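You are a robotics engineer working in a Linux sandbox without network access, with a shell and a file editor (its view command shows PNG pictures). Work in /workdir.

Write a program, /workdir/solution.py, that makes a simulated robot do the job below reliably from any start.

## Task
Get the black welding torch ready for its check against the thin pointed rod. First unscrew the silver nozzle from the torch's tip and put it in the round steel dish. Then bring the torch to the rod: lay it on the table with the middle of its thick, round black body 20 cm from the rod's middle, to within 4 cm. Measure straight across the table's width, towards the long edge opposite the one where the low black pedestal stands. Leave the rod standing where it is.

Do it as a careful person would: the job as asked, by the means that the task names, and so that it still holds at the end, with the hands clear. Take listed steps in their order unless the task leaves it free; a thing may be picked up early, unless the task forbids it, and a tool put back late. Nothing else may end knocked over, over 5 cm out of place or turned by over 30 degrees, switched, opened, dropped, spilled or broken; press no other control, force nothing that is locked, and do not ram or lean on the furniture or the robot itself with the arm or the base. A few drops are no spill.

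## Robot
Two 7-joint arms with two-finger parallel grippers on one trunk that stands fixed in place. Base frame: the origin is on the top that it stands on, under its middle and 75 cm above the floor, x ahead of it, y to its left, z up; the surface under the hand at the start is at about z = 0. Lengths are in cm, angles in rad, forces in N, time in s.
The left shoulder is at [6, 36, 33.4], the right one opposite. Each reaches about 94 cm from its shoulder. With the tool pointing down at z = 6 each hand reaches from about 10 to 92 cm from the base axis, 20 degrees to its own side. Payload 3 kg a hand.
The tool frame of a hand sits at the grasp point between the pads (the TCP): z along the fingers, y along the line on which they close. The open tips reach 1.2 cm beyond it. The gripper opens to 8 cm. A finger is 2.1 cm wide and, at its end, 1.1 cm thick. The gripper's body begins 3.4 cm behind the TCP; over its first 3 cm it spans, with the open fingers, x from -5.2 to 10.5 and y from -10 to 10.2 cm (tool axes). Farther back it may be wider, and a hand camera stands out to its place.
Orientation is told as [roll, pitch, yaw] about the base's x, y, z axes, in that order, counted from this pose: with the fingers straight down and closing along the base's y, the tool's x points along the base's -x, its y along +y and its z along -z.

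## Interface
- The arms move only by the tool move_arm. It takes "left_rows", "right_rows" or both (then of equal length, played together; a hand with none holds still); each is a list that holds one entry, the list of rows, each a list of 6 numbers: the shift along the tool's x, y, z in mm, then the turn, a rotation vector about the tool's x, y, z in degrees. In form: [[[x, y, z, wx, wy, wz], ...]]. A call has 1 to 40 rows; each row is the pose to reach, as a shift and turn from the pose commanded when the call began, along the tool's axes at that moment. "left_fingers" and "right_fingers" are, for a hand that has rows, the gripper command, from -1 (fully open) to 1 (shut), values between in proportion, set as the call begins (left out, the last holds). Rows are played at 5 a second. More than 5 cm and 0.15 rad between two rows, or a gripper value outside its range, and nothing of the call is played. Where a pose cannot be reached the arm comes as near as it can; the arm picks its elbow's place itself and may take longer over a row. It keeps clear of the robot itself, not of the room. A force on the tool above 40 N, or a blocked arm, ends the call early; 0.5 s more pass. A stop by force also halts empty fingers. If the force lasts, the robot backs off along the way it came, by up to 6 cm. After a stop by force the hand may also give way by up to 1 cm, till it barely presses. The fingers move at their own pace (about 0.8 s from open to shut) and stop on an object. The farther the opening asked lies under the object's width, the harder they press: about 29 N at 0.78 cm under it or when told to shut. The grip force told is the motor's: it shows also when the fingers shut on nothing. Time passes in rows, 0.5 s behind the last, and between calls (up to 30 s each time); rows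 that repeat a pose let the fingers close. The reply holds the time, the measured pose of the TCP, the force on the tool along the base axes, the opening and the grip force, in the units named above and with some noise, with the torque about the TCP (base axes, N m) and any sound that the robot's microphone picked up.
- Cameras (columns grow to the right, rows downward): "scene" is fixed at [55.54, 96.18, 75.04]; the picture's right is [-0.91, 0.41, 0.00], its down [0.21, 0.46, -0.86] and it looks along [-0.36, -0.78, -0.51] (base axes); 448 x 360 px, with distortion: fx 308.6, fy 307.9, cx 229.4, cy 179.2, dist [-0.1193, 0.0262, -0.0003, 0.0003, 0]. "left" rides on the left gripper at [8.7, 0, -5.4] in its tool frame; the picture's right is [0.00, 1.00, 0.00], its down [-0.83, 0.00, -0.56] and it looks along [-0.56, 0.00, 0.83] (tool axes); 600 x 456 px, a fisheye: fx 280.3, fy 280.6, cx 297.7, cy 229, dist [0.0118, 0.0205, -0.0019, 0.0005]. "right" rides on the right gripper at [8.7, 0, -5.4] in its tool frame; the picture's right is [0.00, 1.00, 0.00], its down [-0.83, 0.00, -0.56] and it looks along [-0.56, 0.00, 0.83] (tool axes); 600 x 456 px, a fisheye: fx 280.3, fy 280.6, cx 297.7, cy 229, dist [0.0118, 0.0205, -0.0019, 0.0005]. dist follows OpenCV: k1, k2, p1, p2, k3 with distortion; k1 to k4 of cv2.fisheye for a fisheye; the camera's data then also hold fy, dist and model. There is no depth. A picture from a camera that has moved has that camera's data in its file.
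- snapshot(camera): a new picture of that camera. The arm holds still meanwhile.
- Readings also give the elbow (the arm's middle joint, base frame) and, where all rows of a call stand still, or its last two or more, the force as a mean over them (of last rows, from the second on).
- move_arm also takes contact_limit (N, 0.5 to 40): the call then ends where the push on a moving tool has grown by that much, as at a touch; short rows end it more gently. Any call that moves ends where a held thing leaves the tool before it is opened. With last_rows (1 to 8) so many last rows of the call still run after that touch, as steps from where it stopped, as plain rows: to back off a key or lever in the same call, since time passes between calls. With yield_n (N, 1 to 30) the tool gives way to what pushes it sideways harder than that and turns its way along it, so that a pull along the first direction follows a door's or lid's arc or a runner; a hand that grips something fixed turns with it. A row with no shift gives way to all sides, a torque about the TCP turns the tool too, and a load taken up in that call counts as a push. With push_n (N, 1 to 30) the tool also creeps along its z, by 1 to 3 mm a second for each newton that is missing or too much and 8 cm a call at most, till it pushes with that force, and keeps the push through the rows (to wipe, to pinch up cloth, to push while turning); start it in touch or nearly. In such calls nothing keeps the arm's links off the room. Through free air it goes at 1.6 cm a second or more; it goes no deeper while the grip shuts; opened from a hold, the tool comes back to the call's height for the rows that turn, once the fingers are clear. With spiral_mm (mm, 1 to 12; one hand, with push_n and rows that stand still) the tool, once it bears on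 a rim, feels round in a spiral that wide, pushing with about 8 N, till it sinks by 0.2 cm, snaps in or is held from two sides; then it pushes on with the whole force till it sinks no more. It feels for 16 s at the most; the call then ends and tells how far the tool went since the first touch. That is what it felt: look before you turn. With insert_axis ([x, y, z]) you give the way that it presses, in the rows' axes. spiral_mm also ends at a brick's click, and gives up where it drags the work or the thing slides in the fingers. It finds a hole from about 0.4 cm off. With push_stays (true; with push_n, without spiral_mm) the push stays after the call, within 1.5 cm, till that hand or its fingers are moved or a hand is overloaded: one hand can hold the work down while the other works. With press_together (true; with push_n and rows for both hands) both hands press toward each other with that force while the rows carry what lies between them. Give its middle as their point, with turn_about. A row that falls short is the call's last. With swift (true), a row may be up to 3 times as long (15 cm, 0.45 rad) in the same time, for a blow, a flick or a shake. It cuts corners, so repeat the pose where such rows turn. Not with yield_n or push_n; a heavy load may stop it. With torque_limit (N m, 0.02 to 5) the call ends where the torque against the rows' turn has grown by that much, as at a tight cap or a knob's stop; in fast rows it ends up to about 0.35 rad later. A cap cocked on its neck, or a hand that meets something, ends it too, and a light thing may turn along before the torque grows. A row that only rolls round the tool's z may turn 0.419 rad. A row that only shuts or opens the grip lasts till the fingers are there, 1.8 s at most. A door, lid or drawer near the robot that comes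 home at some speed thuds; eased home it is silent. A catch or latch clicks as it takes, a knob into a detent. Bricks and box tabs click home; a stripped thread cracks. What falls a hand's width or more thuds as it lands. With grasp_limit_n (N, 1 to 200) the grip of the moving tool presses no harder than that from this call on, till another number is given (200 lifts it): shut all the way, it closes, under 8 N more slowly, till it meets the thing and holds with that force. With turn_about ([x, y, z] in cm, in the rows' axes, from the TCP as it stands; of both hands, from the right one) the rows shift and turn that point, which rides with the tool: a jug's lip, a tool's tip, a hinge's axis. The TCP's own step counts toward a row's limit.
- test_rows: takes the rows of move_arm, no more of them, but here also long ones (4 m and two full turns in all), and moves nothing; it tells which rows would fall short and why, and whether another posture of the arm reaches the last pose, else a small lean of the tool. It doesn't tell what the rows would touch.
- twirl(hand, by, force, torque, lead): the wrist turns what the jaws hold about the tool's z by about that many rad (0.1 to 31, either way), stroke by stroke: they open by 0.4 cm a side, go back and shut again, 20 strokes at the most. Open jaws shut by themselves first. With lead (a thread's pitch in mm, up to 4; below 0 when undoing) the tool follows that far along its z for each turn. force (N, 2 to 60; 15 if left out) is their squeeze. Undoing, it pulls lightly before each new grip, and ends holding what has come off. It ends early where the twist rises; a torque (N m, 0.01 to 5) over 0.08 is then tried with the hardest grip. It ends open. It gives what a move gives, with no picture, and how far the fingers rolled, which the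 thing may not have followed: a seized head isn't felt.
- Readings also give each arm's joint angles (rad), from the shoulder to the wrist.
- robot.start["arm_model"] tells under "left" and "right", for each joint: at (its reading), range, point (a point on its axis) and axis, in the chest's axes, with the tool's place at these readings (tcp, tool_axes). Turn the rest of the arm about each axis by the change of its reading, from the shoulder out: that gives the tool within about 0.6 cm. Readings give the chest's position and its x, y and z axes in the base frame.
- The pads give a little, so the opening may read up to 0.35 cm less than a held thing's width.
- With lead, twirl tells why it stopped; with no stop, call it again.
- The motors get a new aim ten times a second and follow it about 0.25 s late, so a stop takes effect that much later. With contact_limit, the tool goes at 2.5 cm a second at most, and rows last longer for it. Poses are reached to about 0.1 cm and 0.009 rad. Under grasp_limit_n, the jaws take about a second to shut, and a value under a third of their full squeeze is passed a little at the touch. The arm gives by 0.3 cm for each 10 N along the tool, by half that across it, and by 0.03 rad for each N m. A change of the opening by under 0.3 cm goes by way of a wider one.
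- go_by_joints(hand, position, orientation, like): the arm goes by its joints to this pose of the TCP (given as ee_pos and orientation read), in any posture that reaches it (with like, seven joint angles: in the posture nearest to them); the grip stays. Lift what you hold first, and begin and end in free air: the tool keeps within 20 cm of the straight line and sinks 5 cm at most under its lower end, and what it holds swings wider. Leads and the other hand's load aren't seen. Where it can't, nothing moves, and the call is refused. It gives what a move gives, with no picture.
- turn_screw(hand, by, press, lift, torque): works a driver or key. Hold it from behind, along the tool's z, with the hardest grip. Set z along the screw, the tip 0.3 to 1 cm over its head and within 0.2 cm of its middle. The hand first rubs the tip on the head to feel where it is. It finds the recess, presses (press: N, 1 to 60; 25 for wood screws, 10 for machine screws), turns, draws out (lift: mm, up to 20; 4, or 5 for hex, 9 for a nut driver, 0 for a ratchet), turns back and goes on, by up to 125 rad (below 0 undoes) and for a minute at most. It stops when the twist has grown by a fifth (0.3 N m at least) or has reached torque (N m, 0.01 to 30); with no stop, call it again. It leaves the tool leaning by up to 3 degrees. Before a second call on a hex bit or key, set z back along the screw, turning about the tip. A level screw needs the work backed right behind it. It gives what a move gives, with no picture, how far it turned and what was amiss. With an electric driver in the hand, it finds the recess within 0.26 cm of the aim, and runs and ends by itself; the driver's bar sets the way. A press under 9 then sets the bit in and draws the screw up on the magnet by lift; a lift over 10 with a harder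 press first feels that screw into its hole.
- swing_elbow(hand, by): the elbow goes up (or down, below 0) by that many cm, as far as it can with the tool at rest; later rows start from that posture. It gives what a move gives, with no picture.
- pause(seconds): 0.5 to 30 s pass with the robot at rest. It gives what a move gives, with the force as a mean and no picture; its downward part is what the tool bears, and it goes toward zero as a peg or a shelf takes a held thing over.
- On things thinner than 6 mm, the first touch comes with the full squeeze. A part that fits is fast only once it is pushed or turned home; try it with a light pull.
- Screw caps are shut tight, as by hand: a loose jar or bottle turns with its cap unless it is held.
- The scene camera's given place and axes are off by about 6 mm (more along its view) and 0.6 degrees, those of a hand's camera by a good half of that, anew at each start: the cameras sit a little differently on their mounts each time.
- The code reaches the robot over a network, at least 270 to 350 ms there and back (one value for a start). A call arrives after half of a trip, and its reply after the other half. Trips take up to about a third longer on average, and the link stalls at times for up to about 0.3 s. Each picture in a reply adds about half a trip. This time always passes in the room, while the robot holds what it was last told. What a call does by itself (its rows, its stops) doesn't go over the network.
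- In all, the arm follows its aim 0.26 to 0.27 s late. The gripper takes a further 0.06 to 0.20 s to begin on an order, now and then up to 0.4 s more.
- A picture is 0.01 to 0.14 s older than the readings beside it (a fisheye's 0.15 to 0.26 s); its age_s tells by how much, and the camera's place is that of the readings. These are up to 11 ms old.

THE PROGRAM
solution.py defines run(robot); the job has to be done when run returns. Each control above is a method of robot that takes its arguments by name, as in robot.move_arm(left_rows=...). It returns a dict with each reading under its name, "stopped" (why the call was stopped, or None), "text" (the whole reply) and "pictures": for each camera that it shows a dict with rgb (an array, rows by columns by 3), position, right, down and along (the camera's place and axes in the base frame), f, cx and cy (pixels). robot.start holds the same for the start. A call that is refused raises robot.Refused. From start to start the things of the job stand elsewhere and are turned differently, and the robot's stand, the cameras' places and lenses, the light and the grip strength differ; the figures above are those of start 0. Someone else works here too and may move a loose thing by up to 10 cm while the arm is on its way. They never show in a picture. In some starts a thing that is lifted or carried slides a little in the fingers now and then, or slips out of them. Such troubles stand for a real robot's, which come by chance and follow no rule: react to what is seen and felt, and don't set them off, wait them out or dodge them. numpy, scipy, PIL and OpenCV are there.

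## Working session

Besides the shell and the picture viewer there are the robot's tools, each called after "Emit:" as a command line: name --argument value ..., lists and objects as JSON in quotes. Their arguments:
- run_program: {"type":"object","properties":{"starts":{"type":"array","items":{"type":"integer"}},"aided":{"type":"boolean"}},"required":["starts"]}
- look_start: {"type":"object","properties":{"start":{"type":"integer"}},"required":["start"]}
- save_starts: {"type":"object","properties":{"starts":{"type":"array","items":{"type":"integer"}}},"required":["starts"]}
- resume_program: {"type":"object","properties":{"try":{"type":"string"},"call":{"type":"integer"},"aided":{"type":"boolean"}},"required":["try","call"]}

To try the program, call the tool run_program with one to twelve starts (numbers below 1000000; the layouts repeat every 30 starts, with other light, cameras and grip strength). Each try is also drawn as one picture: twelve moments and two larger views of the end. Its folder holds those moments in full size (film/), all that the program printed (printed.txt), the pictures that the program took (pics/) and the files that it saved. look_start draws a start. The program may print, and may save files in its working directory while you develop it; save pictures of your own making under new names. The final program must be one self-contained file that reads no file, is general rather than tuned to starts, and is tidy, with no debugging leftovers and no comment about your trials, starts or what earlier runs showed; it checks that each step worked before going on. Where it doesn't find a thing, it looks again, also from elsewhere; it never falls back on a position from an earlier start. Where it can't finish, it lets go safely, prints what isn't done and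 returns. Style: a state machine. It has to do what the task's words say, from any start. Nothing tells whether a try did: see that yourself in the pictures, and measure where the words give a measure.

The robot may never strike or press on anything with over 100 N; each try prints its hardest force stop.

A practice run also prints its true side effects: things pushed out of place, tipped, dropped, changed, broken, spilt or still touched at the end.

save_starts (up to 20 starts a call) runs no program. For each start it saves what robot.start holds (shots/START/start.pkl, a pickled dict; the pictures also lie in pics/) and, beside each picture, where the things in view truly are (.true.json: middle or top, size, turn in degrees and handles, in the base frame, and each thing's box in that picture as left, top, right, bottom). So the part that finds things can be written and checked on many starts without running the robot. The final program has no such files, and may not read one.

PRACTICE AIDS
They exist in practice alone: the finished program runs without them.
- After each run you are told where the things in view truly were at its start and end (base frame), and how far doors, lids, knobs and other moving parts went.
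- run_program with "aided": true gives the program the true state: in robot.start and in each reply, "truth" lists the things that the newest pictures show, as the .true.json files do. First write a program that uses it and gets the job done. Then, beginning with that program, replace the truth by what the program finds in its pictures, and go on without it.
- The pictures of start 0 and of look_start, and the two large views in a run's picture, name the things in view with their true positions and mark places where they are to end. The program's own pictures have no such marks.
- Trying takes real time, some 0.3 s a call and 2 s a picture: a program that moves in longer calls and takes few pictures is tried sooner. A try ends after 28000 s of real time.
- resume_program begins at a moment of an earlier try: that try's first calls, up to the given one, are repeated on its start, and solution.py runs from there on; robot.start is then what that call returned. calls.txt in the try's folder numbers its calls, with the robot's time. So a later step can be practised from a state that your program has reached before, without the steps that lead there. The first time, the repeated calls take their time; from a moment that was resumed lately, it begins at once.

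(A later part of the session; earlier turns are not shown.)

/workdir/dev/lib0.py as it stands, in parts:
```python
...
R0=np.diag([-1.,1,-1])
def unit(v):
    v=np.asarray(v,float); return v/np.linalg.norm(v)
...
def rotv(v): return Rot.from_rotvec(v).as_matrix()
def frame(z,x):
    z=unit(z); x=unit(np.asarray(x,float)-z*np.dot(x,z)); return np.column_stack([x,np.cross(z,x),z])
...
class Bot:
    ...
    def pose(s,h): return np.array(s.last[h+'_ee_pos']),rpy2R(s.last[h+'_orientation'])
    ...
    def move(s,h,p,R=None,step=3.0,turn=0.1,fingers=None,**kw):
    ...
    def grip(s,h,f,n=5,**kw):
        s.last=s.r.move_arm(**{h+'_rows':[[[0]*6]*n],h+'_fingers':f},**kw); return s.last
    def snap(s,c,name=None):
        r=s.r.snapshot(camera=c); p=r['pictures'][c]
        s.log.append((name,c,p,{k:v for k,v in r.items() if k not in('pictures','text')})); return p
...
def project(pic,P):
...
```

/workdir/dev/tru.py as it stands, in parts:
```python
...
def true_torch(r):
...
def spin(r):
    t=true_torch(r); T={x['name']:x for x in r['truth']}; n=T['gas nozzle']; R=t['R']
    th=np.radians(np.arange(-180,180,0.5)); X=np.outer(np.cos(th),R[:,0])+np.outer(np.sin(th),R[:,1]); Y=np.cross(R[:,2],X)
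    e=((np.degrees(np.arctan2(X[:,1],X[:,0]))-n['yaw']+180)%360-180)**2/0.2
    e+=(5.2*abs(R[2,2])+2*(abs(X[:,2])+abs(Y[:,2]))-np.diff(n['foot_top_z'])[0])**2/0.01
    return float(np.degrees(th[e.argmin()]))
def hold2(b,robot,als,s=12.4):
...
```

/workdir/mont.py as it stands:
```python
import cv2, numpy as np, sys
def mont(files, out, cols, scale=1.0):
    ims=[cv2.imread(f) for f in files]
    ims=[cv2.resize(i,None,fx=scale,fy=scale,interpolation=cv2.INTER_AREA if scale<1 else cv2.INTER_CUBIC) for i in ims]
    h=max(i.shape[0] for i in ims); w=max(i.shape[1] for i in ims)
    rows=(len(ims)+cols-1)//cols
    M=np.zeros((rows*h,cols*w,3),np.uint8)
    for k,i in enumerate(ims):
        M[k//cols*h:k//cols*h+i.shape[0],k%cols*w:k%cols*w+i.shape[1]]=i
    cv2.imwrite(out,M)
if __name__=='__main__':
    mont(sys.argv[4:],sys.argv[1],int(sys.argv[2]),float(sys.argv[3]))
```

```bash
cd /workdir; cat >> dev/tru.py <<'E'
def spinbox(r,cam='left'):
    t=true_torch(r); T={x['name']:x for x in r['truth']}; n=T['gas nozzle']; R=t['R']; pic=r['pictures'][cam]; bx=np.array(n['box'],float)
    C=np.array([[x,y,z] for x in(-1,1) for y in(-1,1) for z in(-2.6,2.6)]); best=[]
    ths=np.arange(-6,14,0.25)
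    for th in ths:
        uv=project(pic,t['N']+C@(R@rotv([0,0,np.radians(th)])).T); best.append(abs(np.ptp(uv[:,0])-(bx[2]-bx[0])))
    return ths[np.argmin(best)],int(bx[2]-bx[0])
E
cat > dev/e15.py <<'E'
def run(robot):
    b=Bot(robot); g='left'; h='right'
    b.last=robot.pause(seconds=0.5)
    t=true_torch(robot.snapshot(camera='scene')); n0=t['R'][:,2]
    R=frame(unit(np.array([0,0,-1.])+n0*n0[2]),n0); Rs=rotv(n0*-0.2)@R
    b.move(g,t['N']-R[:,2]*8,R,fingers=-0.3); b.move(g,t['N'],Rs,step=1); b.grip(g,-0.3,2,grasp_limit_n=21)
    def look():
        r=robot.snapshot(camera=g); return true_torch(r),spinbox(r),spin(r)
    t,sb,s=look(); print(sb,s)
    for z in (0,0.2,-0.2,0.1,-0.1,0.3,-0.3,-1.2,-1.0,-1.4,-1.1,-1.3,0,0,-1.2,-1.2):
        d=1 if sb[0]<3.5 else -1; off=np.array([0,0,z]); N=t['N']
        R1=Rs if d>0 else rotv(n0*0.55)@R
        b.move(g,N-R1@off,R1,step=1); b.grip(g,1,6); a=R1.T@n0
        l=b.last=robot.move_arm(left_rows=[[[0,0,0,*(a*d*2.5*j)] for j in range(1,19)]],turn_about=list(map(float,off))); p,R2=b.pose(g)
        M=np.array(l['left_moment'])+np.cross((p-N)/100,l['left_force']); b.grip(g,-0.3,4); b.move(g,N,Rs,step=1)
        t,sb,s=look(); print('z',z,'d',d,'T',int(-100*M@n0),l['left_grip_force'],'spin',sb,round(s,1),R2.T@(t['N']-p))
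E
cat dev/lib0.py dev/tru.py dev/e15.py > solution.py
```

```text
(no output)
```

Emit:
resume_program --try "runs/021_start1" --call 6 --aided true

```text
start 1: the program crashed; ended at 26 s after 6 calls; force stops 0; side effects: torch is still touched; picture: runs/027_start1/film.png
truly, at the start (base frame, cm): welding torch middle [51.9, -21.4, 3.9], turned -19.0 degrees; gas nozzle middle [47.4, -5.9, 1.1], turned -19.0 degrees; steel parts dish middle [48.1, 40.1, 2.1], turned -72.0 degrees; welding table top top [30.0, 15.0, 0.0], turned -90.0 degrees; contact tip middle [50.6, 40.9, 1.7], turned 33.0 degrees; contact tip middle [49.0, 40.4, 1.7], turned 28.0 degrees; contact tip middle [47.3, 39.8, 1.7], turned 23.0 degrees; contact tip middle [45.7, 39.3, 1.7], turned 18.0 degrees
truly, at the end (base frame, cm): welding torch middle [52.4, -24.1, 8.6], turned -20.0 degrees; gas nozzle middle [47.6, -9.0, 12.8], turned -20.0 degrees; steel parts dish middle [48.1, 40.1, 2.1], turned -72.0 degrees; welding table top top [30.0, 15.0, 0.0], turned -90.0 degrees; thin pointed rod middle [34.0, 7.8, 6.9], turned -78.0 degrees
Traceback (most recent call last):
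  File "solution.py", line 110, in run
    t,sb,s=look(); print(sb,s)
           ~~~~^^
  File "solution.py", line 109, in look
    r=robot.snapshot(camera=g); return true_torch(r),spinbox(r),spin(r)
                                                     ~~~~~~~^^^
  File "solution.py", line 96, in spinbox
    t=true_torch(r); T={x['name']:x for x in r['truth']}; n=T['gas nozzle']; R=t['R']; pic=r['pictures'][cam]; bx=np.array(n['box'],float)
                                                                                                                           ~^^^^^^^
KeyError: 'box'
```

```bash
cd /workdir; cat > dev/e16.py <<'E'
def run(robot):
    b=Bot(robot); g='left'; h='right'
    t=hold2(b,robot,(85,72)); n0=t['R'][:,2]
    R=frame(unit(np.array([0,0,-1.])+n0*n0[2]),n0)
    b.move(g,t['N']-R[:,2]*8,R,fingers=-0.3)
    def look():
        r=robot.snapshot(camera=g); return true_torch(r),spin(r)
    for z,step in [(0,2.5)]*3+[(0,7.5)]*3+[(-1.2,2.5)]*3+[(-1.2,7.5)]*3+[(0,1.2)]*2:
        t,s=look(); N=t['N']; n0=t['R'][:,2]; R=rotv(n0*-0.2)@frame(unit(np.array([0,0,-1.])+n0*n0[2]),n0); off=np.array([0,0,z])
        print('>',round(s),end='; ')
        if s>15: break
        b.move(g,N-R@off,R,step=1); b.grip(g,1,6); R1=b.pose(g)[1]; a=R1.T@n0
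        l=b.last=robot.move_arm(left_rows=[[[0,0,0,*(a*step*j)] for j in range(1,int(45/step)+1)]],turn_about=list(map(float,off))); p,R2=b.pose(g)
        M=np.array(l['left_moment'])+np.cross((p-N)/100,l['left_force']); b.grip(g,-0.3,4)
        print('z',z,'v',step,'T',int(-100*M@n0),end=' ')
    print('grip',l['left_grip_force'])
E
cat dev/lib0.py dev/tru.py dev/e16.py > solution.py
```

```text
(no output)
```

Emit:
run_program --starts '[31,61,91,121]' --aided true

```text
start 31: the program ran to its end; ended at 81 s after 38 calls; force stops 0; side effects: torch is still touched; picture: runs/028_start31/film.png
truly, at the start (base frame, cm): welding torch middle [51.9, -21.4, 3.9], turned -19.0 degrees; gas nozzle middle [47.4, -5.9, 1.1], turned -19.0 degrees; steel parts dish middle [48.1, 40.1, 2.1], turned -72.0 degrees; welding table top top [30.0, 15.0, 0.0], turned -90.0 degrees; contact tip middle [45.7, 39.3, 1.7], turned 18.0 degrees; contact tip middle [47.3, 39.8, 1.7], turned 23.0 degrees; contact tip middle [49.0, 40.4, 1.7], turned 28.0 degrees; contact tip middle [50.6, 40.9, 1.7], turned 33.0 degrees; thin pointed rod middle [34.0, 7.8, 6.9], turned -78.0 degrees
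truly, at the end (base frame, cm): welding torch middle [52.6, -24.6, 9.0], turned -21.0 degrees; gas nozzle middle [48.4, -9.5, 13.7], turned -12.0 degrees; steel parts dish middle [48.1, 40.1, 2.1], turned -72.0 degrees; welding table top top [30.0, 15.0, 0.0], turned -90.0 degrees; thin pointed rod middle [34.0, 7.8, 6.9], turned -78.0 degrees
short left 2.79 0.152
> -1; short left 2.84 0.103
z 0 v 2.5 T 2 > 0; short left 0.38 0.098
z 0 v 2.5 T 21 > 0; short left 0.13 0.573
z 0 v 2.5 T 21 > 15; short left 0.08 0.602
z 0 v 7.5 T 8 > 15; short left 0.09 0.619
z 0 v 7.5 T 13 > 15; short left 0.08 0.617
z 0 v 7.5 T -1 > 26; grip 25.6

start 61: the program ran to its end; ended at 123 s after 58 calls; force stops 0; side effects: torch is still touched; picture: runs/028_start61/film.png
truly, at the start (base frame, cm): welding torch middle [51.9, -21.4, 3.9], turned -19.0 degrees; gas nozzle middle [47.4, -5.9, 1.1], turned -19.0 degrees; steel parts dish middle [48.1, 40.1, 2.1], turned -72.0 degrees; contact tip middle [50.6, 40.9, 1.7], turned 33.0 degrees; contact tip middle [49.0, 40.4, 1.7], turned 28.0 degrees; contact tip middle [47.3, 39.8, 1.7], turned 23.0 degrees; contact tip middle [45.7, 39.3, 1.7], turned 18.0 degrees; thin pointed rod middle [34.0, 7.8, 6.9], turned -78.0 degrees
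truly, at the end (base frame, cm): welding torch middle [51.9, -23.9, 8.2], turned -16.0 degrees; gas nozzle middle [46.1, -9.1, 12.1], turned -1.0 degrees; steel parts dish middle [48.1, 40.1, 2.1], turned -72.0 degrees; welding table top top [30.0, 15.0, 0.0], turned -90.0 degrees; thin pointed rod middle [34.0, 7.8, 6.9], turned -78.0 degrees
short left 2.27 0.114
> 0; short left 2.9 0.094
z 0 v 2.5 T -2 > 0; short left 2.29 0.702
z 0 v 2.5 T 0 > 0; short left 1.69 0.679
z 0 v 2.5 T 2 > 0; short left 1.92 0.627
z 0 v 7.5 T 1 > 0; short left 1.42 0.616
z 0 v 7.5 T 6 > -2; short left 0.37 0.134
z 0 v 7.5 T 21 > -2; short left 0.25 0.166
z -1.2 v 2.5 T 28 > -2; short left 0.22 0.158
z -1.2 v 2.5 T 24 > -2; short left 0.2 0.166
z -1.2 v 2.5 T 26 > 1; short left 0.2 0.142
z -1.2 v 7.5 T 3 > 42; grip 41.7

start 91: the program ran to its end; ended at 91 s after 43 calls; force stops 0; side effects: torch is still touched; picture: runs/028_start91/film.png
truly, at the start (base frame, cm): welding torch middle [51.9, -21.4, 3.9], turned -19.0 degrees; gas nozzle middle [47.4, -5.9, 1.1], turned -19.0 degrees; steel parts dish middle [48.1, 40.1, 2.1], turned -72.0 degrees; welding table top top [30.0, 15.0, 0.0], turned -90.0 degrees; contact tip middle [50.6, 40.9, 1.7], turned 33.0 degrees; contact tip middle [49.0, 40.4, 1.7], turned 28.0 degrees; contact tip middle [47.3, 39.8, 1.7], turned 23.0 degrees; contact tip middle [45.7, 39.3, 1.7], turned 18.0 degrees; thin pointed rod middle [34.0, 7.8, 6.9], turned -78.0 degrees
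truly, at the end (base frame, cm): welding torch middle [52.3, -24.1, 8.8], turned -16.0 degrees; gas nozzle middle [46.7, -9.3, 13.3], turned -11.0 degrees; steel parts dish middle [48.1, 40.1, 2.1], turned -72.0 degrees; welding table top top [30.0, 15.0, 0.0], turned -90.0 degrees; thin pointed rod middle [34.0, 7.8, 6.9], turned -78.0 degrees
short left 2.7 0.149
> 0; short left 2.75 0.084
z 0 v 2.5 T -2 > 0; short left 2.15 0.696
z 0 v 2.5 T -1 > -1; short left 1.64 0.666
z 0 v 2.5 T 0 > 0; short left 2.24 0.657
z 0 v 7.5 T 0 > 0; short left 1.82 0.63
z 0 v 7.5 T 0 > 0; short left 1.13 0.588
z 0 v 7.5 T -5 > 0; short left 0.36 0.181
z -1.2 v 2.5 T 26 > 16; grip 25.9

start 121: the program ran to its end; ended at 126 s after 58 calls; force stops 0; side effects: torch is still touched; picture: runs/028_start121/film.png
truly, at the start (base frame, cm): welding torch middle [51.9, -21.4, 3.9], turned -19.0 degrees; gas nozzle middle [47.4, -5.9, 1.1], turned -19.0 degrees; steel parts dish middle [48.1, 40.1, 2.1], turned -72.0 degrees; welding table top top [30.0, 15.0, 0.0], turned -90.0 degrees; contact tip middle [50.6, 40.9, 1.7], turned 33.0 degrees; contact tip middle [49.0, 40.4, 1.7], turned 28.0 degrees; contact tip middle [47.3, 39.8, 1.7], turned 23.0 degrees; contact tip middle [45.7, 39.3, 1.7], turned 18.0 degrees; thin pointed rod middle [34.0, 7.8, 6.9], turned -78.0 degrees
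truly, at the end (base frame, cm): welding torch middle [51.9, -23.8, 8.1], turned -14.0 degrees; gas nozzle middle [45.8, -9.0, 11.9], turned -2.0 degrees; steel parts dish middle [48.1, 40.1, 2.1], turned -72.0 degrees; welding table top top [30.0, 15.0, 0.0], turned -90.0 degrees; thin pointed rod middle [34.0, 7.8, 6.9], turned -78.0 degrees
short left 2.65 0.126
> -1; short left 3.12 0.097
z 0 v 2.5 T -3 > -1; short left 2.46 0.679
z 0 v 2.5 T 0 > 0; short left 1.97 0.677
z 0 v 2.5 T -4 > 0; short left 1.41 0.69
z 0 v 7.5 T -1 > 0; short left 1.77 0.629
z 0 v 7.5 T -3 > -1; short left 1.34 0.594
z 0 v 7.5 T -7 > 1; short left 0.61 0.168
z -1.2 v 2.5 T 22 > 0; short left 0.24 0.142
z -1.2 v 2.5 T 26 > 0; short left 0.27 0.141
z -1.2 v 2.5 T 18 > 0; short left 0.15 0.131
z -1.2 v 7.5 T 2 > 38; grip 31.8
```

```bash
cd /workdir; ls runs/028_start61/film | head -20; python mont.py v/a.png 2 1.4 $(ls runs/028_start61/film/* | sed -n '3p;5p;8p;11p')
```

```text
00_0s.png
01_14s.png
02_20s.png
03_29s.png
04_41s.png
05_55s.png
06_67s.png
07_80s.png
08_94s.png
09_101s.png
10_113s.png
11_123s.png
```

View /workdir/v/a.png

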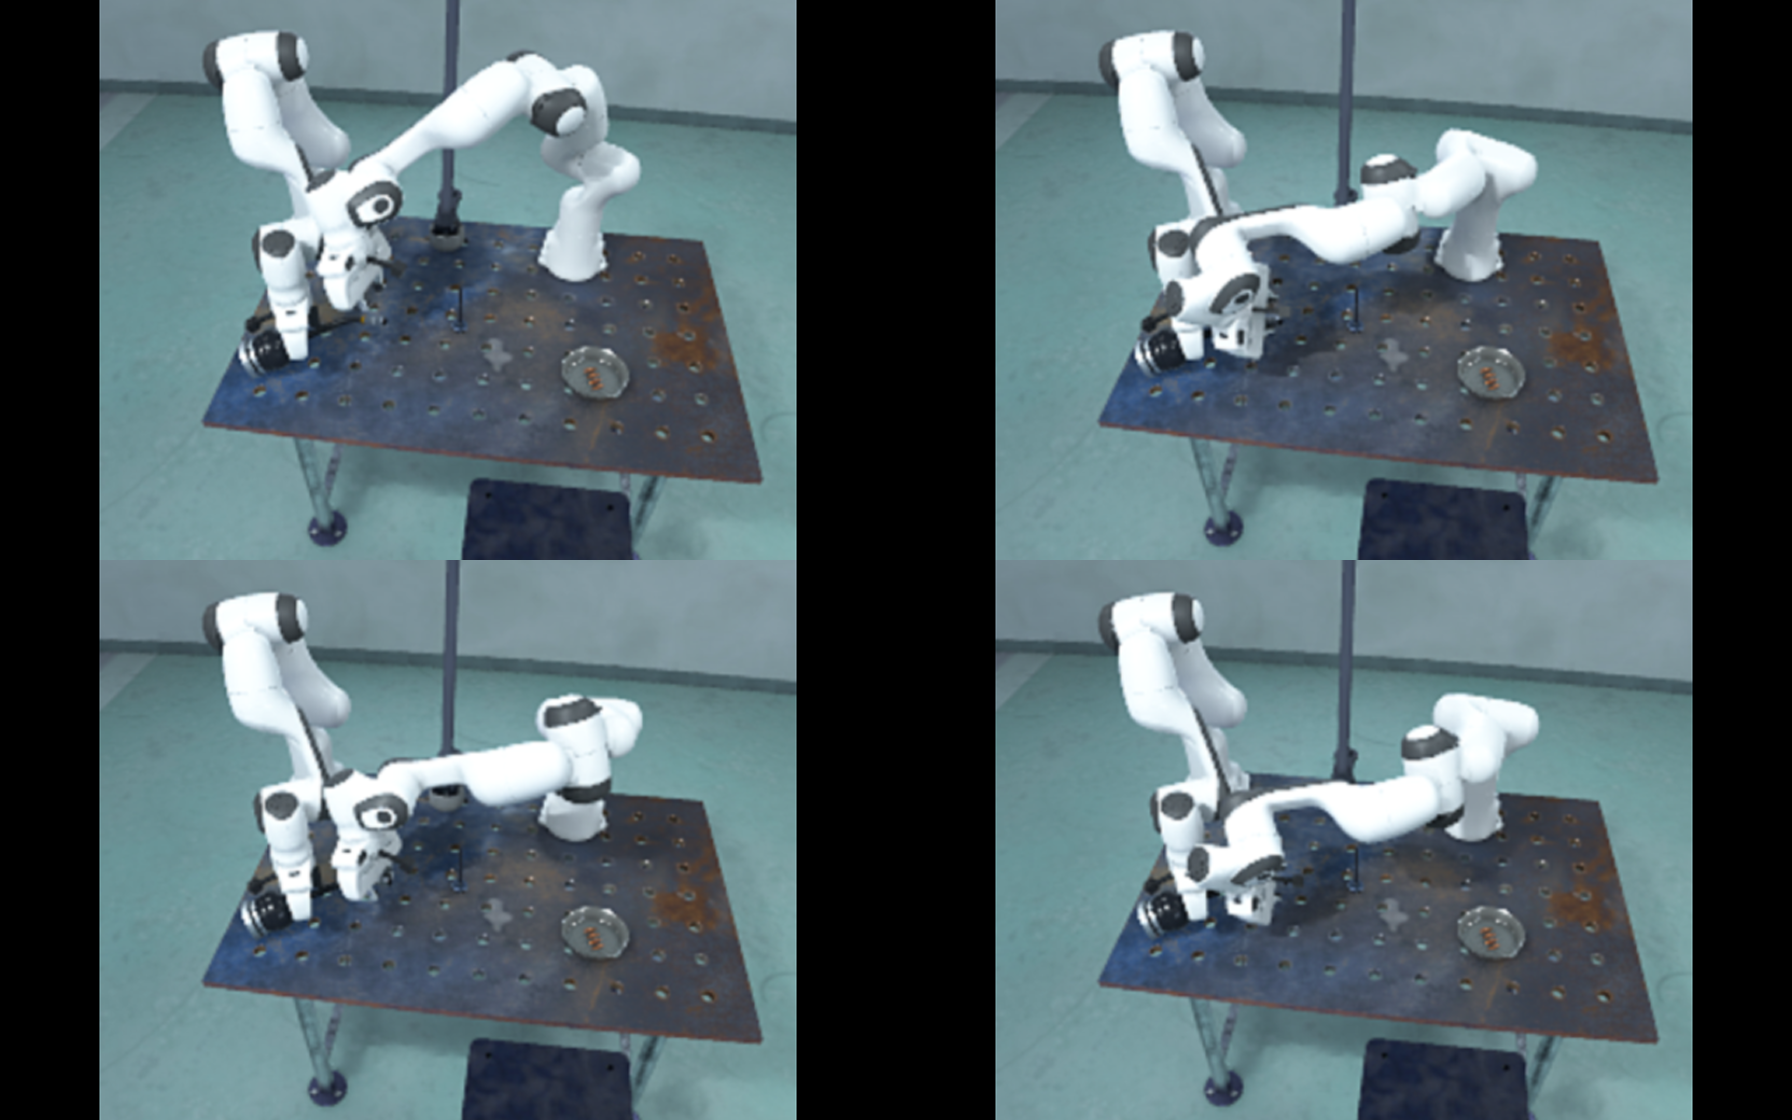

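```bash
cd /workdir; cat > dev/e17.py <<'E'
def run(robot):
    b=Bot(robot); g='right'
    t=true_torch(robot.start); first=True
    for k in range(10):
        n0=unit([*t['R'][:2,2],0]); R=frame([0,0,-1],-n0); N=t['N'].copy(); N[2]=1.25
        if first: b.move(g,N+[0,0,10],R,fingers=-0.1); first=False
        b.move(g,N+[0,0,0.5],R,step=1); b.move(g,N,R,step=0.25); b.grip(g,1,5,grasp_limit_n=200)
        up=N+[0,0,2.0]; b.move(g,up,R,step=1); off=np.array([0,0,0.12]); step=8
        l=b.last=robot.move_arm(right_rows=[[[0,0,0,-step*j,0,0] for j in range(1,5)]],turn_about=list(map(float,off)))
        T1=-np.array(l['right_moment'])@n0; gf=l['right_grip_force']
        r=robot.snapshot(camera=g); t=true_torch(r); p,R2=b.pose(g); s=spin(r)
        print('T %d spin %d z %.2f'%(T1*100,s,(R2.T@(t['N']-p))[2]),end='; ')
        if abs(s)>18 and abs(T1)<0.06: break
        b.grip(g,1,2,grasp_limit_n=7); b.move(g,N+[0,0,0.3],R,step=1); b.grip(g,-0.1,3)
        t=true_torch(robot.snapshot(camera=g))
    print('grip',gf)
E
cat dev/lib0.py dev/tru.py dev/e17.py > solution.py
```

```text
(no output)
```

Emit:
run_program --starts '[1,2,61]' --aided true

```text
start 1: the program ran to its end; ended at 152 s after 101 calls; force stops 0; side effects: none; picture: runs/029_start1/film.png
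truly, at the start (base frame, cm): welding torch middle [51.9, -21.4, 3.9], turned -19.0 degrees; gas nozzle middle [47.4, -5.9, 1.1], turned -19.0 degrees; steel parts dish middle [48.1, 40.1, 2.1], turned -72.0 degrees; welding table top top [30.0, 15.0, 0.0], turned -90.0 degrees; contact tip middle [50.6, 40.9, 1.7], turned 33.0 degrees; contact tip middle [49.0, 40.4, 1.7], turned 28.0 degrees; contact tip middle [47.3, 39.8, 1.7], turned 23.0 degrees; contact tip middle [45.7, 39.3, 1.7], turned 18.0 degrees
truly, at the end (base frame, cm): welding torch middle [53.3, -21.1, 3.0], turned -21.0 degrees; gas nozzle middle [47.9, -5.6, 1.8], turned -21.0 degrees; steel parts dish middle [48.1, 40.1, 2.1], turned -72.0 degrees; welding table top top [30.0, 15.0, 0.0], turned -90.0 degrees; thin pointed rod middle [34.0, 7.8, 6.9], turned -78.0 degrees; contact tip middle [50.6, 40.9, 1.7], turned 33.0 degrees; contact tip middle [49.0, 40.4, 1.7], turned 28.0 degrees; contact tip middle [47.3, 39.8, 1.7], turned 23.0 degrees; contact tip middle [45.7, 39.3, 1.7], turned 18.0 degrees
T 14 spin 0 z 0.38; T 26 spin 0 z -0.29; T 12 spin 0 z -0.31; T 22 spin -1 z -0.24; T 105 spin 0 z -0.46; T 110 spin 0 z -0.40; T 113 spin -1 z -0.41; T 97 spin 0 z -0.38; T 102 spin 0 z -0.38; T 109 spin 0 z -0.46; grip 27.8

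start 2: the program ran to its end; ended at 152 s after 101 calls; force stops 0; side effects: none; picture: runs/029_start2/film.png
truly, at the start (base frame, cm): welding torch middle [51.9, -26.4, 3.9], turned -19.0 degrees; gas nozzle middle [47.4, -10.9, 1.1], turned -19.0 degrees; steel parts dish middle [49.1, 41.7, 2.1], turned 82.0 degrees; welding table top top [30.0, 10.0, 0.0], turned -90.0 degrees; contact tip middle [51.6, 41.4, 1.7], turned 172.0 degrees; contact tip middle [49.9, 41.6, 1.7], turned 177.0 degrees; contact tip middle [48.2, 41.8, 1.7], turned -178.0 degrees; contact tip middle [46.5, 42.0, 1.7], turned -173.0 degrees
truly, at the end (base frame, cm): welding torch middle [53.6, -25.8, 3.0], turned -20.0 degrees; gas nozzle middle [47.8, -10.5, 1.8], turned -20.0 degrees; steel parts dish middle [49.1, 41.7, 2.1], turned 82.0 degrees; welding table top top [30.0, 10.0, 0.0], turned -90.0 degrees; thin pointed rod middle [33.1, -3.0, 6.9], turned -78.0 degrees; contact tip middle [51.6, 41.4, 1.7], turned 172.0 degrees; contact tip middle [49.9, 41.6, 1.7], turned 177.0 degrees; contact tip middle [48.2, 41.8, 1.7], turned -178.0 degrees; contact tip middle [46.5, 42.0, 1.7], turned -173.0 degrees
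T 10 spin 0 z 0.21; T 14 spin 0 z -0.26; T 13 spin 0 z -0.25; T 10 spin 1 z -0.26; T 13 spin 0 z -0.24; T 91 spin 0 z -0.36; T 85 spin 0 z -0.33; T 97 spin 0 z -0.41; T 89 spin 0 z -0.40; T 96 spin 0 z -0.36; grip 20.9

start 61: the program ran to its end; ended at 141 s after 101 calls; force stops 0; side effects: none; picture: runs/029_start61/film.png
truly, at the start (base frame, cm): welding torch middle [51.9, -21.4, 3.9], turned -19.0 degrees; gas nozzle middle [47.4, -5.9, 1.1], turned -19.0 degrees; steel parts dish middle [48.1, 40.1, 2.1], turned -72.0 degrees; contact tip middle [50.6, 40.9, 1.7], turned 33.0 degrees; contact tip middle [49.0, 40.4, 1.7], turned 28.0 degrees; contact tip middle [47.3, 39.8, 1.7], turned 23.0 degrees; contact tip middle [45.7, 39.3, 1.7], turned 18.0 degrees; thin pointed rod middle [34.0, 7.8, 6.9], turned -78.0 degrees
truly, at the end (base frame, cm): welding torch middle [52.3, -20.5, 3.5], turned -17.0 degrees; gas nozzle middle [46.8, -5.2, 1.4], turned -17.0 degrees; steel parts dish middle [48.1, 40.1, 2.1], turned -72.0 degrees; thin pointed rod middle [34.0, 7.8, 6.9], turned -78.0 degrees; contact tip middle [50.6, 40.9, 1.7], turned 33.0 degrees; contact tip middle [49.0, 40.4, 1.7], turned 28.0 degrees; contact tip middle [47.3, 39.8, 1.7], turned 23.0 degrees; contact tip middle [45.7, 39.3, 1.7], turned 18.0 degrees
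T 17 spin -2 z 0.31; T 24 spin 1 z -0.31; T 34 spin 0 z -0.25; T 13 spin -1 z 0.22; T 36 spin 0 z -0.28; T 41 spin 1 z -0.39; T 25 spin 0 z -0.25; T 34 spin 0 z -0.29; T 39 spin 0 z -0.35; T 55 spin 0 z -0.35; grip 42.1
```

```bash
cd /workdir; P=runs/029_start1/pics; ls $P | grep png | tr '\n' ' '; python mont.py v/a.png 3 0.7 $(ls $P/*.png | sed -n '1p;2p;3p;9p;10p;11p')
```

```text
000_left.png 000_right.png 000_scene.png 009_right.png 014_right.png 021_right.png 026_right.png 033_right.png 038_right.png 045_right.png 050_right.png 057_right.png 062_right.png 069_right.png 074_right.png 081_right.png 086_right.png 093_right.png 098_right.png 105_right.png 110_right.png 117_right.png 122_right.png 
```

View /workdir/v/a.png

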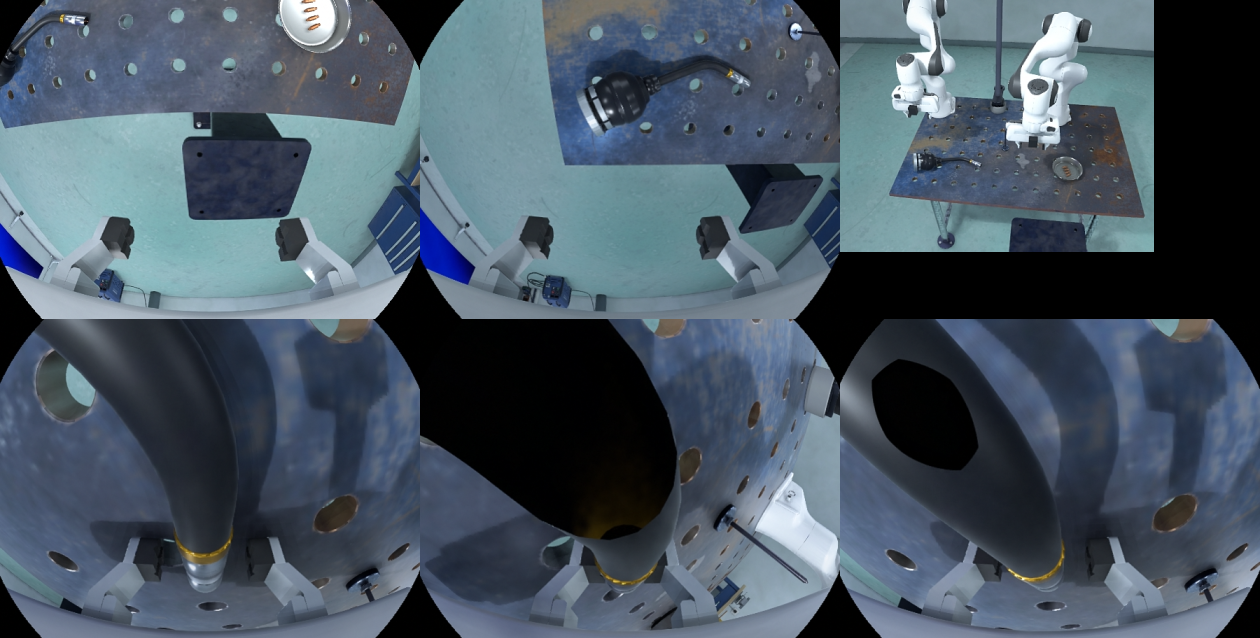

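```bash
cd /workdir; cat > dev/e18.py <<'E'
def run(robot):
    b=Bot(robot); g='left'; h='right'
    b.last=robot.pause(seconds=0.5)
    t=true_torch(robot.snapshot(camera='scene')); n0=t['R'][:,2]
    R=frame(unit(np.array([0,0,-1.])+n0*n0[2]),n0)
    b.move(g,t['N']-R[:,2]*8,R,fingers=-0.3)
    def look():
        r=robot.snapshot(camera=g); return true_torch(r),spin(r)
    for z,step in [(0,7.5)]*4+[(-1.2,7.5)]*6:
        t,s=look(); N=t['N']; n0=t['R'][:,2]; R=rotv(n0*-0.2)@frame(unit(np.array([0,0,-1.])+n0*n0[2]),n0); off=np.array([0,0,z])
        print('>',round(s),end='; ')
        if s>15: break
        b.move(g,N-R@off,R,step=1); b.grip(g,1,6); R1=b.pose(g)[1]; a=R1.T@n0
        l=b.last=robot.move_arm(left_rows=[[[0,0,0,*(a*step*j)] for j in range(1,int(45/step)+1)]],turn_about=list(map(float,off))); p,R2=b.pose(g)
        M=np.array(l['left_moment'])+np.cross((p-N)/100,l['left_force']); b.grip(g,-0.3,4)
        print('z',z,'v',step,'T',int(-100*M@n0),end=' ')
    b.move(g,N+n0*9,R)
    B,ax=t['B'],t['ax']; hx=unit([ax[0],ax[1],0]); C=B+ax*20; p,Rr=b.pose(h); Q=rotv(np.cross([0,0,1],hx)*np.radians(15))
    b.move(h,C+hx*1.3+Q@(p-C),Q@Rr,step=1,turn=0.05)
    t=true_torch(robot.snapshot(camera='scene')); n=t['R'][:,2]; R=frame(-n,[0,0,1])
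    b.move(g,t['N']+n*9,R)
    for k in range(8):
        t,s=look(); n=t['R'][:,2]; R=b.pose(g)[1]
        b.move(g,t['N']+n*0.3,frame(-n,R[:,0]),step=1)
        r=b.last=robot.twirl(hand=g,by=-6.28,lead=-1.5,force=20); T={x['name']:x for x in robot.snapshot(camera=g)['truth']}
        print('\n',s,[l for l in r['text'].split('\n') if not l.startswith(('left_','right_','chest'))],r['left_gripper_width'],np.linalg.norm(np.array(T['welding torch']['centre'])-T['gas nozzle']['centre']),T['gas nozzle']['yaw'],b.pose(g)[1].T@(T['gas nozzle']['centre']-b.pose(g)[0]))
        if r['left_gripper_width']<2.1: break
    for k in range(7):
        l=b.last=robot.move_arm(left_rows=[[[0,0,-5,0,0,0],[0,0,-10,0,0,0]]]); print(b.pose(g)[1].T@l['left_force'],l['left_gripper_width'],l['stopped'],end=' ')
    b.snap('left'); b.snap('scene')
E
cat dev/lib0.py dev/tru.py dev/e18.py > solution.py
```

```text
(no output)
```

Emit:
resume_program --try "runs/021_start1" --call 6 --aided true

```text
start 1: the program ran to its end; ended at 137 s after 70 calls; force stops 0; side effects: torch is still touched; picture: runs/030_start1/film.png
truly, at the start (base frame, cm): welding torch middle [51.9, -21.4, 3.9], turned -19.0 degrees; gas nozzle middle [47.4, -5.9, 1.1], turned -19.0 degrees; steel parts dish middle [48.1, 40.1, 2.1], turned -72.0 degrees; welding table top top [30.0, 15.0, 0.0], turned -90.0 degrees; contact tip middle [50.6, 40.9, 1.7], turned 33.0 degrees; contact tip middle [49.0, 40.4, 1.7], turned 28.0 degrees; contact tip middle [47.3, 39.8, 1.7], turned 23.0 degrees; contact tip middle [45.7, 39.3, 1.7], turned 18.0 degrees
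truly, at the end (base frame, cm): welding torch middle [53.2, -25.9, 10.7], turned -18.0 degrees; gas nozzle middle [48.5, -11.7, 17.5], turned -15.0 degrees; steel parts dish middle [48.1, 40.1, 2.1], turned -72.0 degrees; thin pointed rod middle [34.0, 7.8, 6.9], turned -78.0 degrees
> -1; z 0 v 7.5 T 39 > 2; z 0 v 7.5 T 6 > 3; z 0 v 7.5 T 31 > 3; z 0 v 7.5 T 10 > 4; z -1.2 v 7.5 T 0 > 4; z -1.2 v 7.5 T 22 > 7; z -1.2 v 7.5 T 12 > 6; z -1.2 v 7.5 T 6 > 6; z -1.2 v 7.5 T 7 > 7; z -1.2 v 7.5 T 0 short left 0.96 0.375
short left 7.64 0.239

 7.0 ['clock: 124.0', 'fingers rolled: 0.0', 'strokes: 0', 'stopped: the jaws are shut, and hold nothing'] 0.0 16.444147895224003 -15.0 [0.24 1.42 7.81]
[-0.04 -0.41 -0.  ] 0.0 None [-0.13 -0.01 -0.05] 0.0 None [ 0.72  0.53 -0.42] 0.0 None [-0.68  0.56 -0.32] 0.0 None [-0.21 -0.42 -0.13] 0.0 None [-0.08 -0.25  0.47] 0.0 None [ 0.01 -0.12  0.21] 0.0 None
```

```bash
cd /workdir; cat > dev/e19.py <<'E'
def run(robot):
    b=Bot(robot); g='right'
    t=true_torch(robot.start); B,ax=t['B'],t['ax']; hx=unit([ax[0],ax[1],0]); n0=unit([*t['R'][:2,2],0])
    def test(tag,G,R,lim,cnt,dz):
        b.move(g,G-R[:,2]*3,R,fingers=-0.3); b.move(g,G,R,step=1); b.grip(g,1,8,grasp_limit_n=lim); out=[]
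        for k in range(cnt):
            l=b.last=robot.move_arm(right_rows=[[[*(R.T@[0,0,-dz]),0,0,0]]*3]); out.append(round(l['right_force'][2]))
            if out[-1]>30: break
        print(tag,l['right_grip_force'],l['right_gripper_width'],out); b.grip(g,-0.3,4); b.move(g,G-R[:,2]*6,R)
    for lim in (8,16,200): test('noz',np.array([*t['N'][:2],2.05]),frame([0,0,-1],n0*1),lim,7,1.0)
    R=frame(hx*np.sin(.5)-np.array([0,0,1.])*np.cos(.5),hx)
    b.move(g,B+[0,0,15],R)
    for lim in (8,16,200): test('neck',B+ax*7+[0,0,0.6],R,lim,7,2.0)
    for lim in (8,16,200): test('nut',B+ax*12.2+[0,0,0.6],R,lim,6,2.0)
E
cat dev/lib0.py dev/tru.py dev/e19.py > solution.py
```

```text
(no output)
```

Emit:
run_program --starts '[1,2]' --aided true

```text
start 1: the program ran to its end; ended at 187 s after 106 calls; force stops 0; side effects: none; picture: runs/031_start1/film.png
truly, at the start (base frame, cm): welding torch middle [51.9, -21.4, 3.9], turned -19.0 degrees; gas nozzle middle [47.4, -5.9, 1.1], turned -19.0 degrees; steel parts dish middle [48.1, 40.1, 2.1], turned -72.0 degrees; welding table top top [30.0, 15.0, 0.0], turned -90.0 degrees; contact tip middle [50.6, 40.9, 1.7], turned 33.0 degrees; contact tip middle [49.0, 40.4, 1.7], turned 28.0 degrees; contact tip middle [47.3, 39.8, 1.7], turned 23.0 degrees; contact tip middle [45.7, 39.3, 1.7], turned 18.0 degrees
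truly, at the end (base frame, cm): welding torch middle [52.0, -21.5, 3.9], turned -19.0 degrees; gas nozzle middle [47.6, -5.9, 1.1], turned -19.0 degrees; steel parts dish middle [48.1, 40.1, 2.1], turned -72.0 degrees; thin pointed rod middle [34.0, 7.8, 6.9], turned -78.0 degrees; contact tip middle [50.6, 40.9, 1.7], turned 33.0 degrees; contact tip middle [49.0, 40.4, 1.7], turned 28.0 degrees; contact tip middle [47.3, 39.8, 1.7], turned 23.0 degrees; contact tip middle [45.7, 39.3, 1.7], turned 18.0 degrees
noz 7.3 1.89 [2, 4, 5, 6, 5, 5, 5]
noz 16.7 1.88 [4, 6, 8, 10, 12, 9, 9]
noz 29.0 1.86 [-1, 6, 8, 10, 10, 15, 14]
short right 0.68 0.012
short right 10.0 2.119
short right 11.55 2.119
short right 13.69 2.119
neck 9.9 0.02 [1, 0, 0, 0, 0, 1, -1]
short right 9.27 2.095
short right 10.67 2.095
short right 12.65 2.095
neck 1.1 0.0 [0, 0, 1, 0, 0, 0, 0]
short right 8.96 2.082
short right 10.02 2.082
short right 11.76 2.082
neck 19.3 0.0 [-1, 0, 0, 0, 0, 0, 0]
short right 8.7 2.045
short right 14.43 2.045
short right 15.74 2.045
nut 22.3 0.01 [0, -1, -1, 1, 0, -1]
short right 13.54 2.017
short right 14.06 2.019
short right 15.18 2.019
nut 0.1 0.0 [0, -1, 1, 1, 3, 9]
short right 13.47 1.993
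short right 13.82 1.995
short right 14.77 1.995
nut 21.1 0.01 [3, 8, 12, 15, 20, 25]
short right 13.46 1.993

start 2: the program ran to its end; ended at 184 s after 106 calls; force stops 0; side effects: torch is still touched; picture: runs/031_start2/film.png
truly, at the start (base frame, cm): welding torch middle [51.9, -26.4, 3.9], turned -19.0 degrees; gas nozzle middle [47.4, -10.9, 1.1], turned -19.0 degrees; steel parts dish middle [49.1, 41.7, 2.1], turned 82.0 degrees; welding table top top [30.0, 10.0, 0.0], turned -90.0 degrees; contact tip middle [51.6, 41.4, 1.7], turned 172.0 degrees; contact tip middle [49.9, 41.6, 1.7], turned 177.0 degrees; contact tip middle [48.2, 41.8, 1.7], turned -178.0 degrees; contact tip middle [46.5, 42.0, 1.7], turned -173.0 degrees
truly, at the end (base frame, cm): welding torch middle [51.8, -26.5, 3.9], turned -18.0 degrees; gas nozzle middle [47.2, -11.0, 1.1], turned -18.0 degrees; steel parts dish middle [49.1, 41.7, 2.1], turned 82.0 degrees; thin pointed rod middle [33.1, -3.0, 6.9], turned -78.0 degrees; contact tip middle [51.6, 41.4, 1.7], turned 172.0 degrees; contact tip middle [49.9, 41.6, 1.7], turned 177.0 degrees; contact tip middle [48.2, 41.8, 1.7], turned -178.0 degrees; contact tip middle [46.5, 42.0, 1.7], turned -173.0 degrees
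noz 8.4 1.9 [2, 3, 8, 12, 13, 16, 16]
short right 0.64 0.011
noz 14.3 1.89 [3, 6, 9, 8, 10, 8, 8]
noz 20.5 1.87 [2, 6, 9, 11, 11, 16, 18]
short right 0.62 0.008
short right 9.41 1.986
short right 11.39 1.986
short right 13.61 1.986
neck 16.4 0.0 [1, -1, 0, 0, -1, 0, 0]
short right 8.89 1.957
short right 10.42 1.959
short right 12.5 1.959
neck 13.0 0.0 [0, 0, 1, 0, 1, 0, -1]
short right 8.45 1.939
short right 9.64 1.939
short right 11.51 1.939
neck 15.2 0.0 [0, 0, 0, 0, 1, 0, 0]
short right 8.4 1.93
short right 14.24 1.93
short right 15.62 1.93
nut 0.0 0.04 [0, 1, 0, 0, 0, 0]
short right 13.01 1.874
short right 13.62 1.876
short right 14.83 1.876
nut 16.6 0.0 [0, 0, 0, 1, 0, 1]
short right 13.05 1.848
short right 13.29 1.84
short right 14.25 1.84
nut 14.7 0.01 [1, 5, 9, 14, 17, 21]
short right 12.87 1.824
```

```bash
cd /workdir; cat > dev/e19.py <<'E'
def run(robot):
    b=Bot(robot); g='right'
    t=true_torch(robot.start); B,ax=t['B'],t['ax']; hx=unit([ax[0],ax[1],0]); n0=unit([*t['R'][:2,2],0])
    def test(tag,G,R,lim,cnt,dz):
        b.move(g,G-R[:,2]*2.5,R,fingers=-0.3); b.move(g,G,R,step=1); b.grip(g,1,8,grasp_limit_n=lim); out=[]
        for k in range(cnt):
            l=b.last=robot.move_arm(right_rows=[[[*(R.T@[0,0,-dz]),0,0,0]]*3]); out.append(round(l['right_force'][2]))
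            if out[-1]>28: break
        print(tag,l['right_grip_force'],l['right_gripper_width'],*out); b.grip(g,-0.3,4); b.move(g,G-R[:,2]*2.5,R)
    R=frame(hx*np.sin(.5)-np.array([0,0,1.])*np.cos(.5),hx)
    b.move(g,B+[0,0,15],R)
    for lim in (10,200): test('neck',B+ax*7+[0,0,0.6],R,lim,6,2.5)
    for lim in (10,200): test('nut',B+ax*12.2+[0,0,0.6],R,lim,5,2.5)
    b.move(g,B+[0,0,15],R0); R=frame([0,0,-1],n0); b.move(g,B+[0,0,15],R)
    N=np.array([*t['N'][:2],1.9])
    for dx in (-1.2,0,1.2,2.2): test('noz dx%.1f'%dx,N+dx*n0,R,10,4,1.5)
    for a in (0.1,0.3,0.6): test('noz pitch%.1f'%a,N+[0,0,a*0.9],R@rotv([0,-a,0]),10,4,1.5)
    for a in (-0.1,0.1): test('noz roll%.1f'%a,N+[0,0,0.15],R@rotv([a,0,0]),10,4,1.5)
E
cat dev/lib0.py dev/tru.py dev/e19.py > solution.py
```

```text
(no output)
```

Emit:
run_program --starts '[2]' --aided true

```text
start 2: the program ran to its end; ended at 241 s after 126 calls; force stops 0; side effects: none; picture: runs/032_start2/film.png
truly, at the start (base frame, cm): welding torch middle [51.9, -26.4, 3.9], turned -19.0 degrees; gas nozzle middle [47.4, -10.9, 1.1], turned -19.0 degrees; steel parts dish middle [49.1, 41.7, 2.1], turned 82.0 degrees; welding table top top [30.0, 10.0, 0.0], turned -90.0 degrees; contact tip middle [51.6, 41.4, 1.7], turned 172.0 degrees; contact tip middle [49.9, 41.6, 1.7], turned 177.0 degrees; contact tip middle [48.2, 41.8, 1.7], turned -178.0 degrees; contact tip middle [46.5, 42.0, 1.7], turned -173.0 degrees
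truly, at the end (base frame, cm): welding torch middle [51.9, -26.5, 3.9], turned -19.0 degrees; gas nozzle middle [47.4, -10.9, 1.1], turned -19.0 degrees; steel parts dish middle [49.1, 41.7, 2.1], turned 82.0 degrees; thin pointed rod middle [33.1, -3.0, 6.9], turned -78.0 degrees; contact tip middle [51.6, 41.4, 1.7], turned 172.0 degrees; contact tip middle [49.9, 41.6, 1.7], turned 177.0 degrees; contact tip middle [48.2, 41.8, 1.7], turned -178.0 degrees; contact tip middle [46.5, 42.0, 1.7], turned -173.0 degrees
neck 9.0 1.86 5 7 12 13 12 12
neck 21.5 1.81 8 10 13 20 24 29
short right 0.81 0.011
nut 10.5 3.64 6 13 15 15 15
short right 0.51 0.009
nut 21.1 3.61 6 12 20 26 30
short right 1.07 0.013
noz dx-1.2 10.5 1.89 2 6 7 6
noz dx0.0 10.2 1.89 3 7 6 6
noz dx1.2 8.3 1.9 6 6 5 6
noz dx2.2 10.3 1.86 2 5 6 5
noz pitch0.1 8.2 1.91 2 6 6 6
noz pitch0.3 9.8 1.9 3 6 8 9
noz pitch0.6 10.3 1.9 2 7 6 8
noz roll-0.1 10.0 1.91 3 8 8 8
noz roll0.1 9.8 1.91 2 6 6 5
```

```bash
cd /workdir; cat > dev/e19.py <<'E'
def run(robot):
    b=Bot(robot); g='right'
    t=true_torch(robot.start); B,ax=t['B'],t['ax']; hx=unit([ax[0],ax[1],0]); n0=unit([*t['R'][:2,2],0])
    def test(tag,G,R,lim,cnt,dz):
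        b.move(g,G-R[:,2]*2.5,R,fingers=-0.3); b.move(g,G,R,step=1); b.grip(g,1,8,grasp_limit_n=lim); out=[]
        for k in range(cnt):
            l=b.last=robot.move_arm(right_rows=[[[*(R.T@[0,0,-dz]),0,0,0]]*3]); out.append(round(l['right_force'][2]))
            if out[-1]>28: break
        print(tag,l['right_grip_force'],l['right_gripper_width'],*out,l['right_moment']); b.grip(g,-0.3,4)
    R=frame([0,0,-1],n0); b.move(g,B+[0,0,15],R)
    N=np.array([*t['N'][:2],1.9])
    for a in (0,0.02,0.05,0.1,0.2,-0.03,-0.1): test('yaw%.2f'%a,N,rotv([0,0,a])@R,10,4,1.5)
    for z in (2.0,2.1,2.2): test('z%.2f'%z,np.array([*N[:2],z]),R,10,6,1.3)
    for dx in (2.8,3.2): test('dx%.2f'%dx,N+dx*n0,R,10,4,1.5)
E
cat dev/lib0.py dev/tru.py dev/e19.py > solution.py
```

```text
(no output)
```

Emit:
run_program --starts '[2]' --aided true

```text
start 2: the program ran to its end; ended at 202 s after 103 calls; force stops 0; side effects: none; picture: runs/033_start2/film.png
truly, at the start (base frame, cm): welding torch middle [51.9, -26.4, 3.9], turned -19.0 degrees; gas nozzle middle [47.4, -10.9, 1.1], turned -19.0 degrees; steel parts dish middle [49.1, 41.7, 2.1], turned 82.0 degrees; welding table top top [30.0, 10.0, 0.0], turned -90.0 degrees; contact tip middle [51.6, 41.4, 1.7], turned 172.0 degrees; contact tip middle [49.9, 41.6, 1.7], turned 177.0 degrees; contact tip middle [48.2, 41.8, 1.7], turned -178.0 degrees; contact tip middle [46.5, 42.0, 1.7], turned -173.0 degrees
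truly, at the end (base frame, cm): welding torch middle [51.9, -26.4, 3.9], turned -19.0 degrees; gas nozzle middle [47.5, -10.9, 1.1], turned -19.0 degrees; steel parts dish middle [49.1, 41.7, 2.1], turned 82.0 degrees; thin pointed rod middle [33.1, -3.0, 6.9], turned -78.0 degrees; contact tip middle [51.6, 41.4, 1.7], turned 172.0 degrees; contact tip middle [49.9, 41.6, 1.7], turned 177.0 degrees; contact tip middle [48.2, 41.8, 1.7], turned -178.0 degrees; contact tip middle [46.5, 42.0, 1.7], turned -173.0 degrees
yaw0.00 10.5 1.88 3 8 6 6 [-0.01, -0.07, -0.05]
yaw0.02 8.8 1.91 3 4 5 5 [0.0, 0.01, -0.17]
yaw0.05 10.4 1.98 2 6 6 5 [0.0, 0.0, -0.25]
yaw0.10 10.6 2.07 3 5 4 5 [-0.01, -0.01, -0.26]
yaw0.20 9.6 2.33 2 5 5 5 [-0.01, 0.0, -0.21]
yaw-0.03 10.0 1.91 3 4 5 4 [0.01, -0.01, 0.2]
yaw-0.10 9.7 2.06 3 5 4 5 [-0.02, -0.04, 0.18]
z2.00 9.9 1.89 3 5 7 7 7 9 [-0.02, -0.02, -0.06]
z2.10 9.9 1.89 3 6 11 13 16 20 [-0.15, -0.1, -0.09]
short right 0.76 0.014
z2.20 9.9 1.89 3 5 8 7 8 7 [-0.03, -0.02, -0.03]
dx2.80 10.9 1.89 3 8 6 8 [-0.09, 0.0, 0.01]
dx3.20 9.7 1.89 4 5 5 5 [-0.04, -0.03, 0.01]
```

```bash
cd /workdir; cat > dev/e20.py <<'E'
def run(robot):
    b=Bot(robot); g='left'; h='right'
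    b.last=robot.pause(seconds=0.5)
    t=true_torch(robot.snapshot(camera='scene')); n0=t['R'][:,2]
    R=frame(unit(np.array([0,0,-1.])+n0*n0[2]),n0)
    b.move(g,t['N']-R[:,2]*8,R,fingers=-0.3); b.grip(g,-0.3,1,grasp_limit_n=21)
    def look():
        r=robot.snapshot(camera=g); return true_torch(r),spin(r)
    t,s=look()
    for z,ck,pt in [(0,0.06,0),(0,-0.06,0),(0,0,0.14),(0,0.06,0.14),(0,-0.06,0.14),(0,0.15,0),(0,-0.15,0),(-1.23,0.06,0),(-1.23,-0.06,0),(0,0,0)]:
        N=t['N']; n0=t['R'][:,2]; R=rotv(n0*-0.2)@frame(unit(np.array([0,0,-1.])+n0*n0[2]),n0)@rotv([0,-pt,0])@rotv([0,0,ck]); off=np.array([0,0,z]); out=[]
        b.move(g,N-R@off,R,step=1); b.grip(g,1,6); R1=b.pose(g)[1]; a=R1.T@n0
        for k in range(10):
            l=b.last=robot.move_arm(left_rows=[[[0,0,0,*(a*1.8*j)] for j in (1,2)]],turn_about=list(map(float,off))); p,R2=b.pose(g)
            M=np.array(l['left_moment'])+np.cross((p-N)/100,l['left_force']); out.append(int(-100*(M@n0)))
        b.grip(g,-0.3,4); t,s=look()
        print('z',z,'ck',ck,'pt',pt,'T',*out,'w',l['left_gripper_width'],'M',R2.T@M,'F',R2.T@l['left_force'],'spin',round(s),R2.T@(t['N']-p))
        if s>20: break
E
cat dev/lib0.py dev/tru.py dev/e20.py > solution.py
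```

```text
(no output)
```

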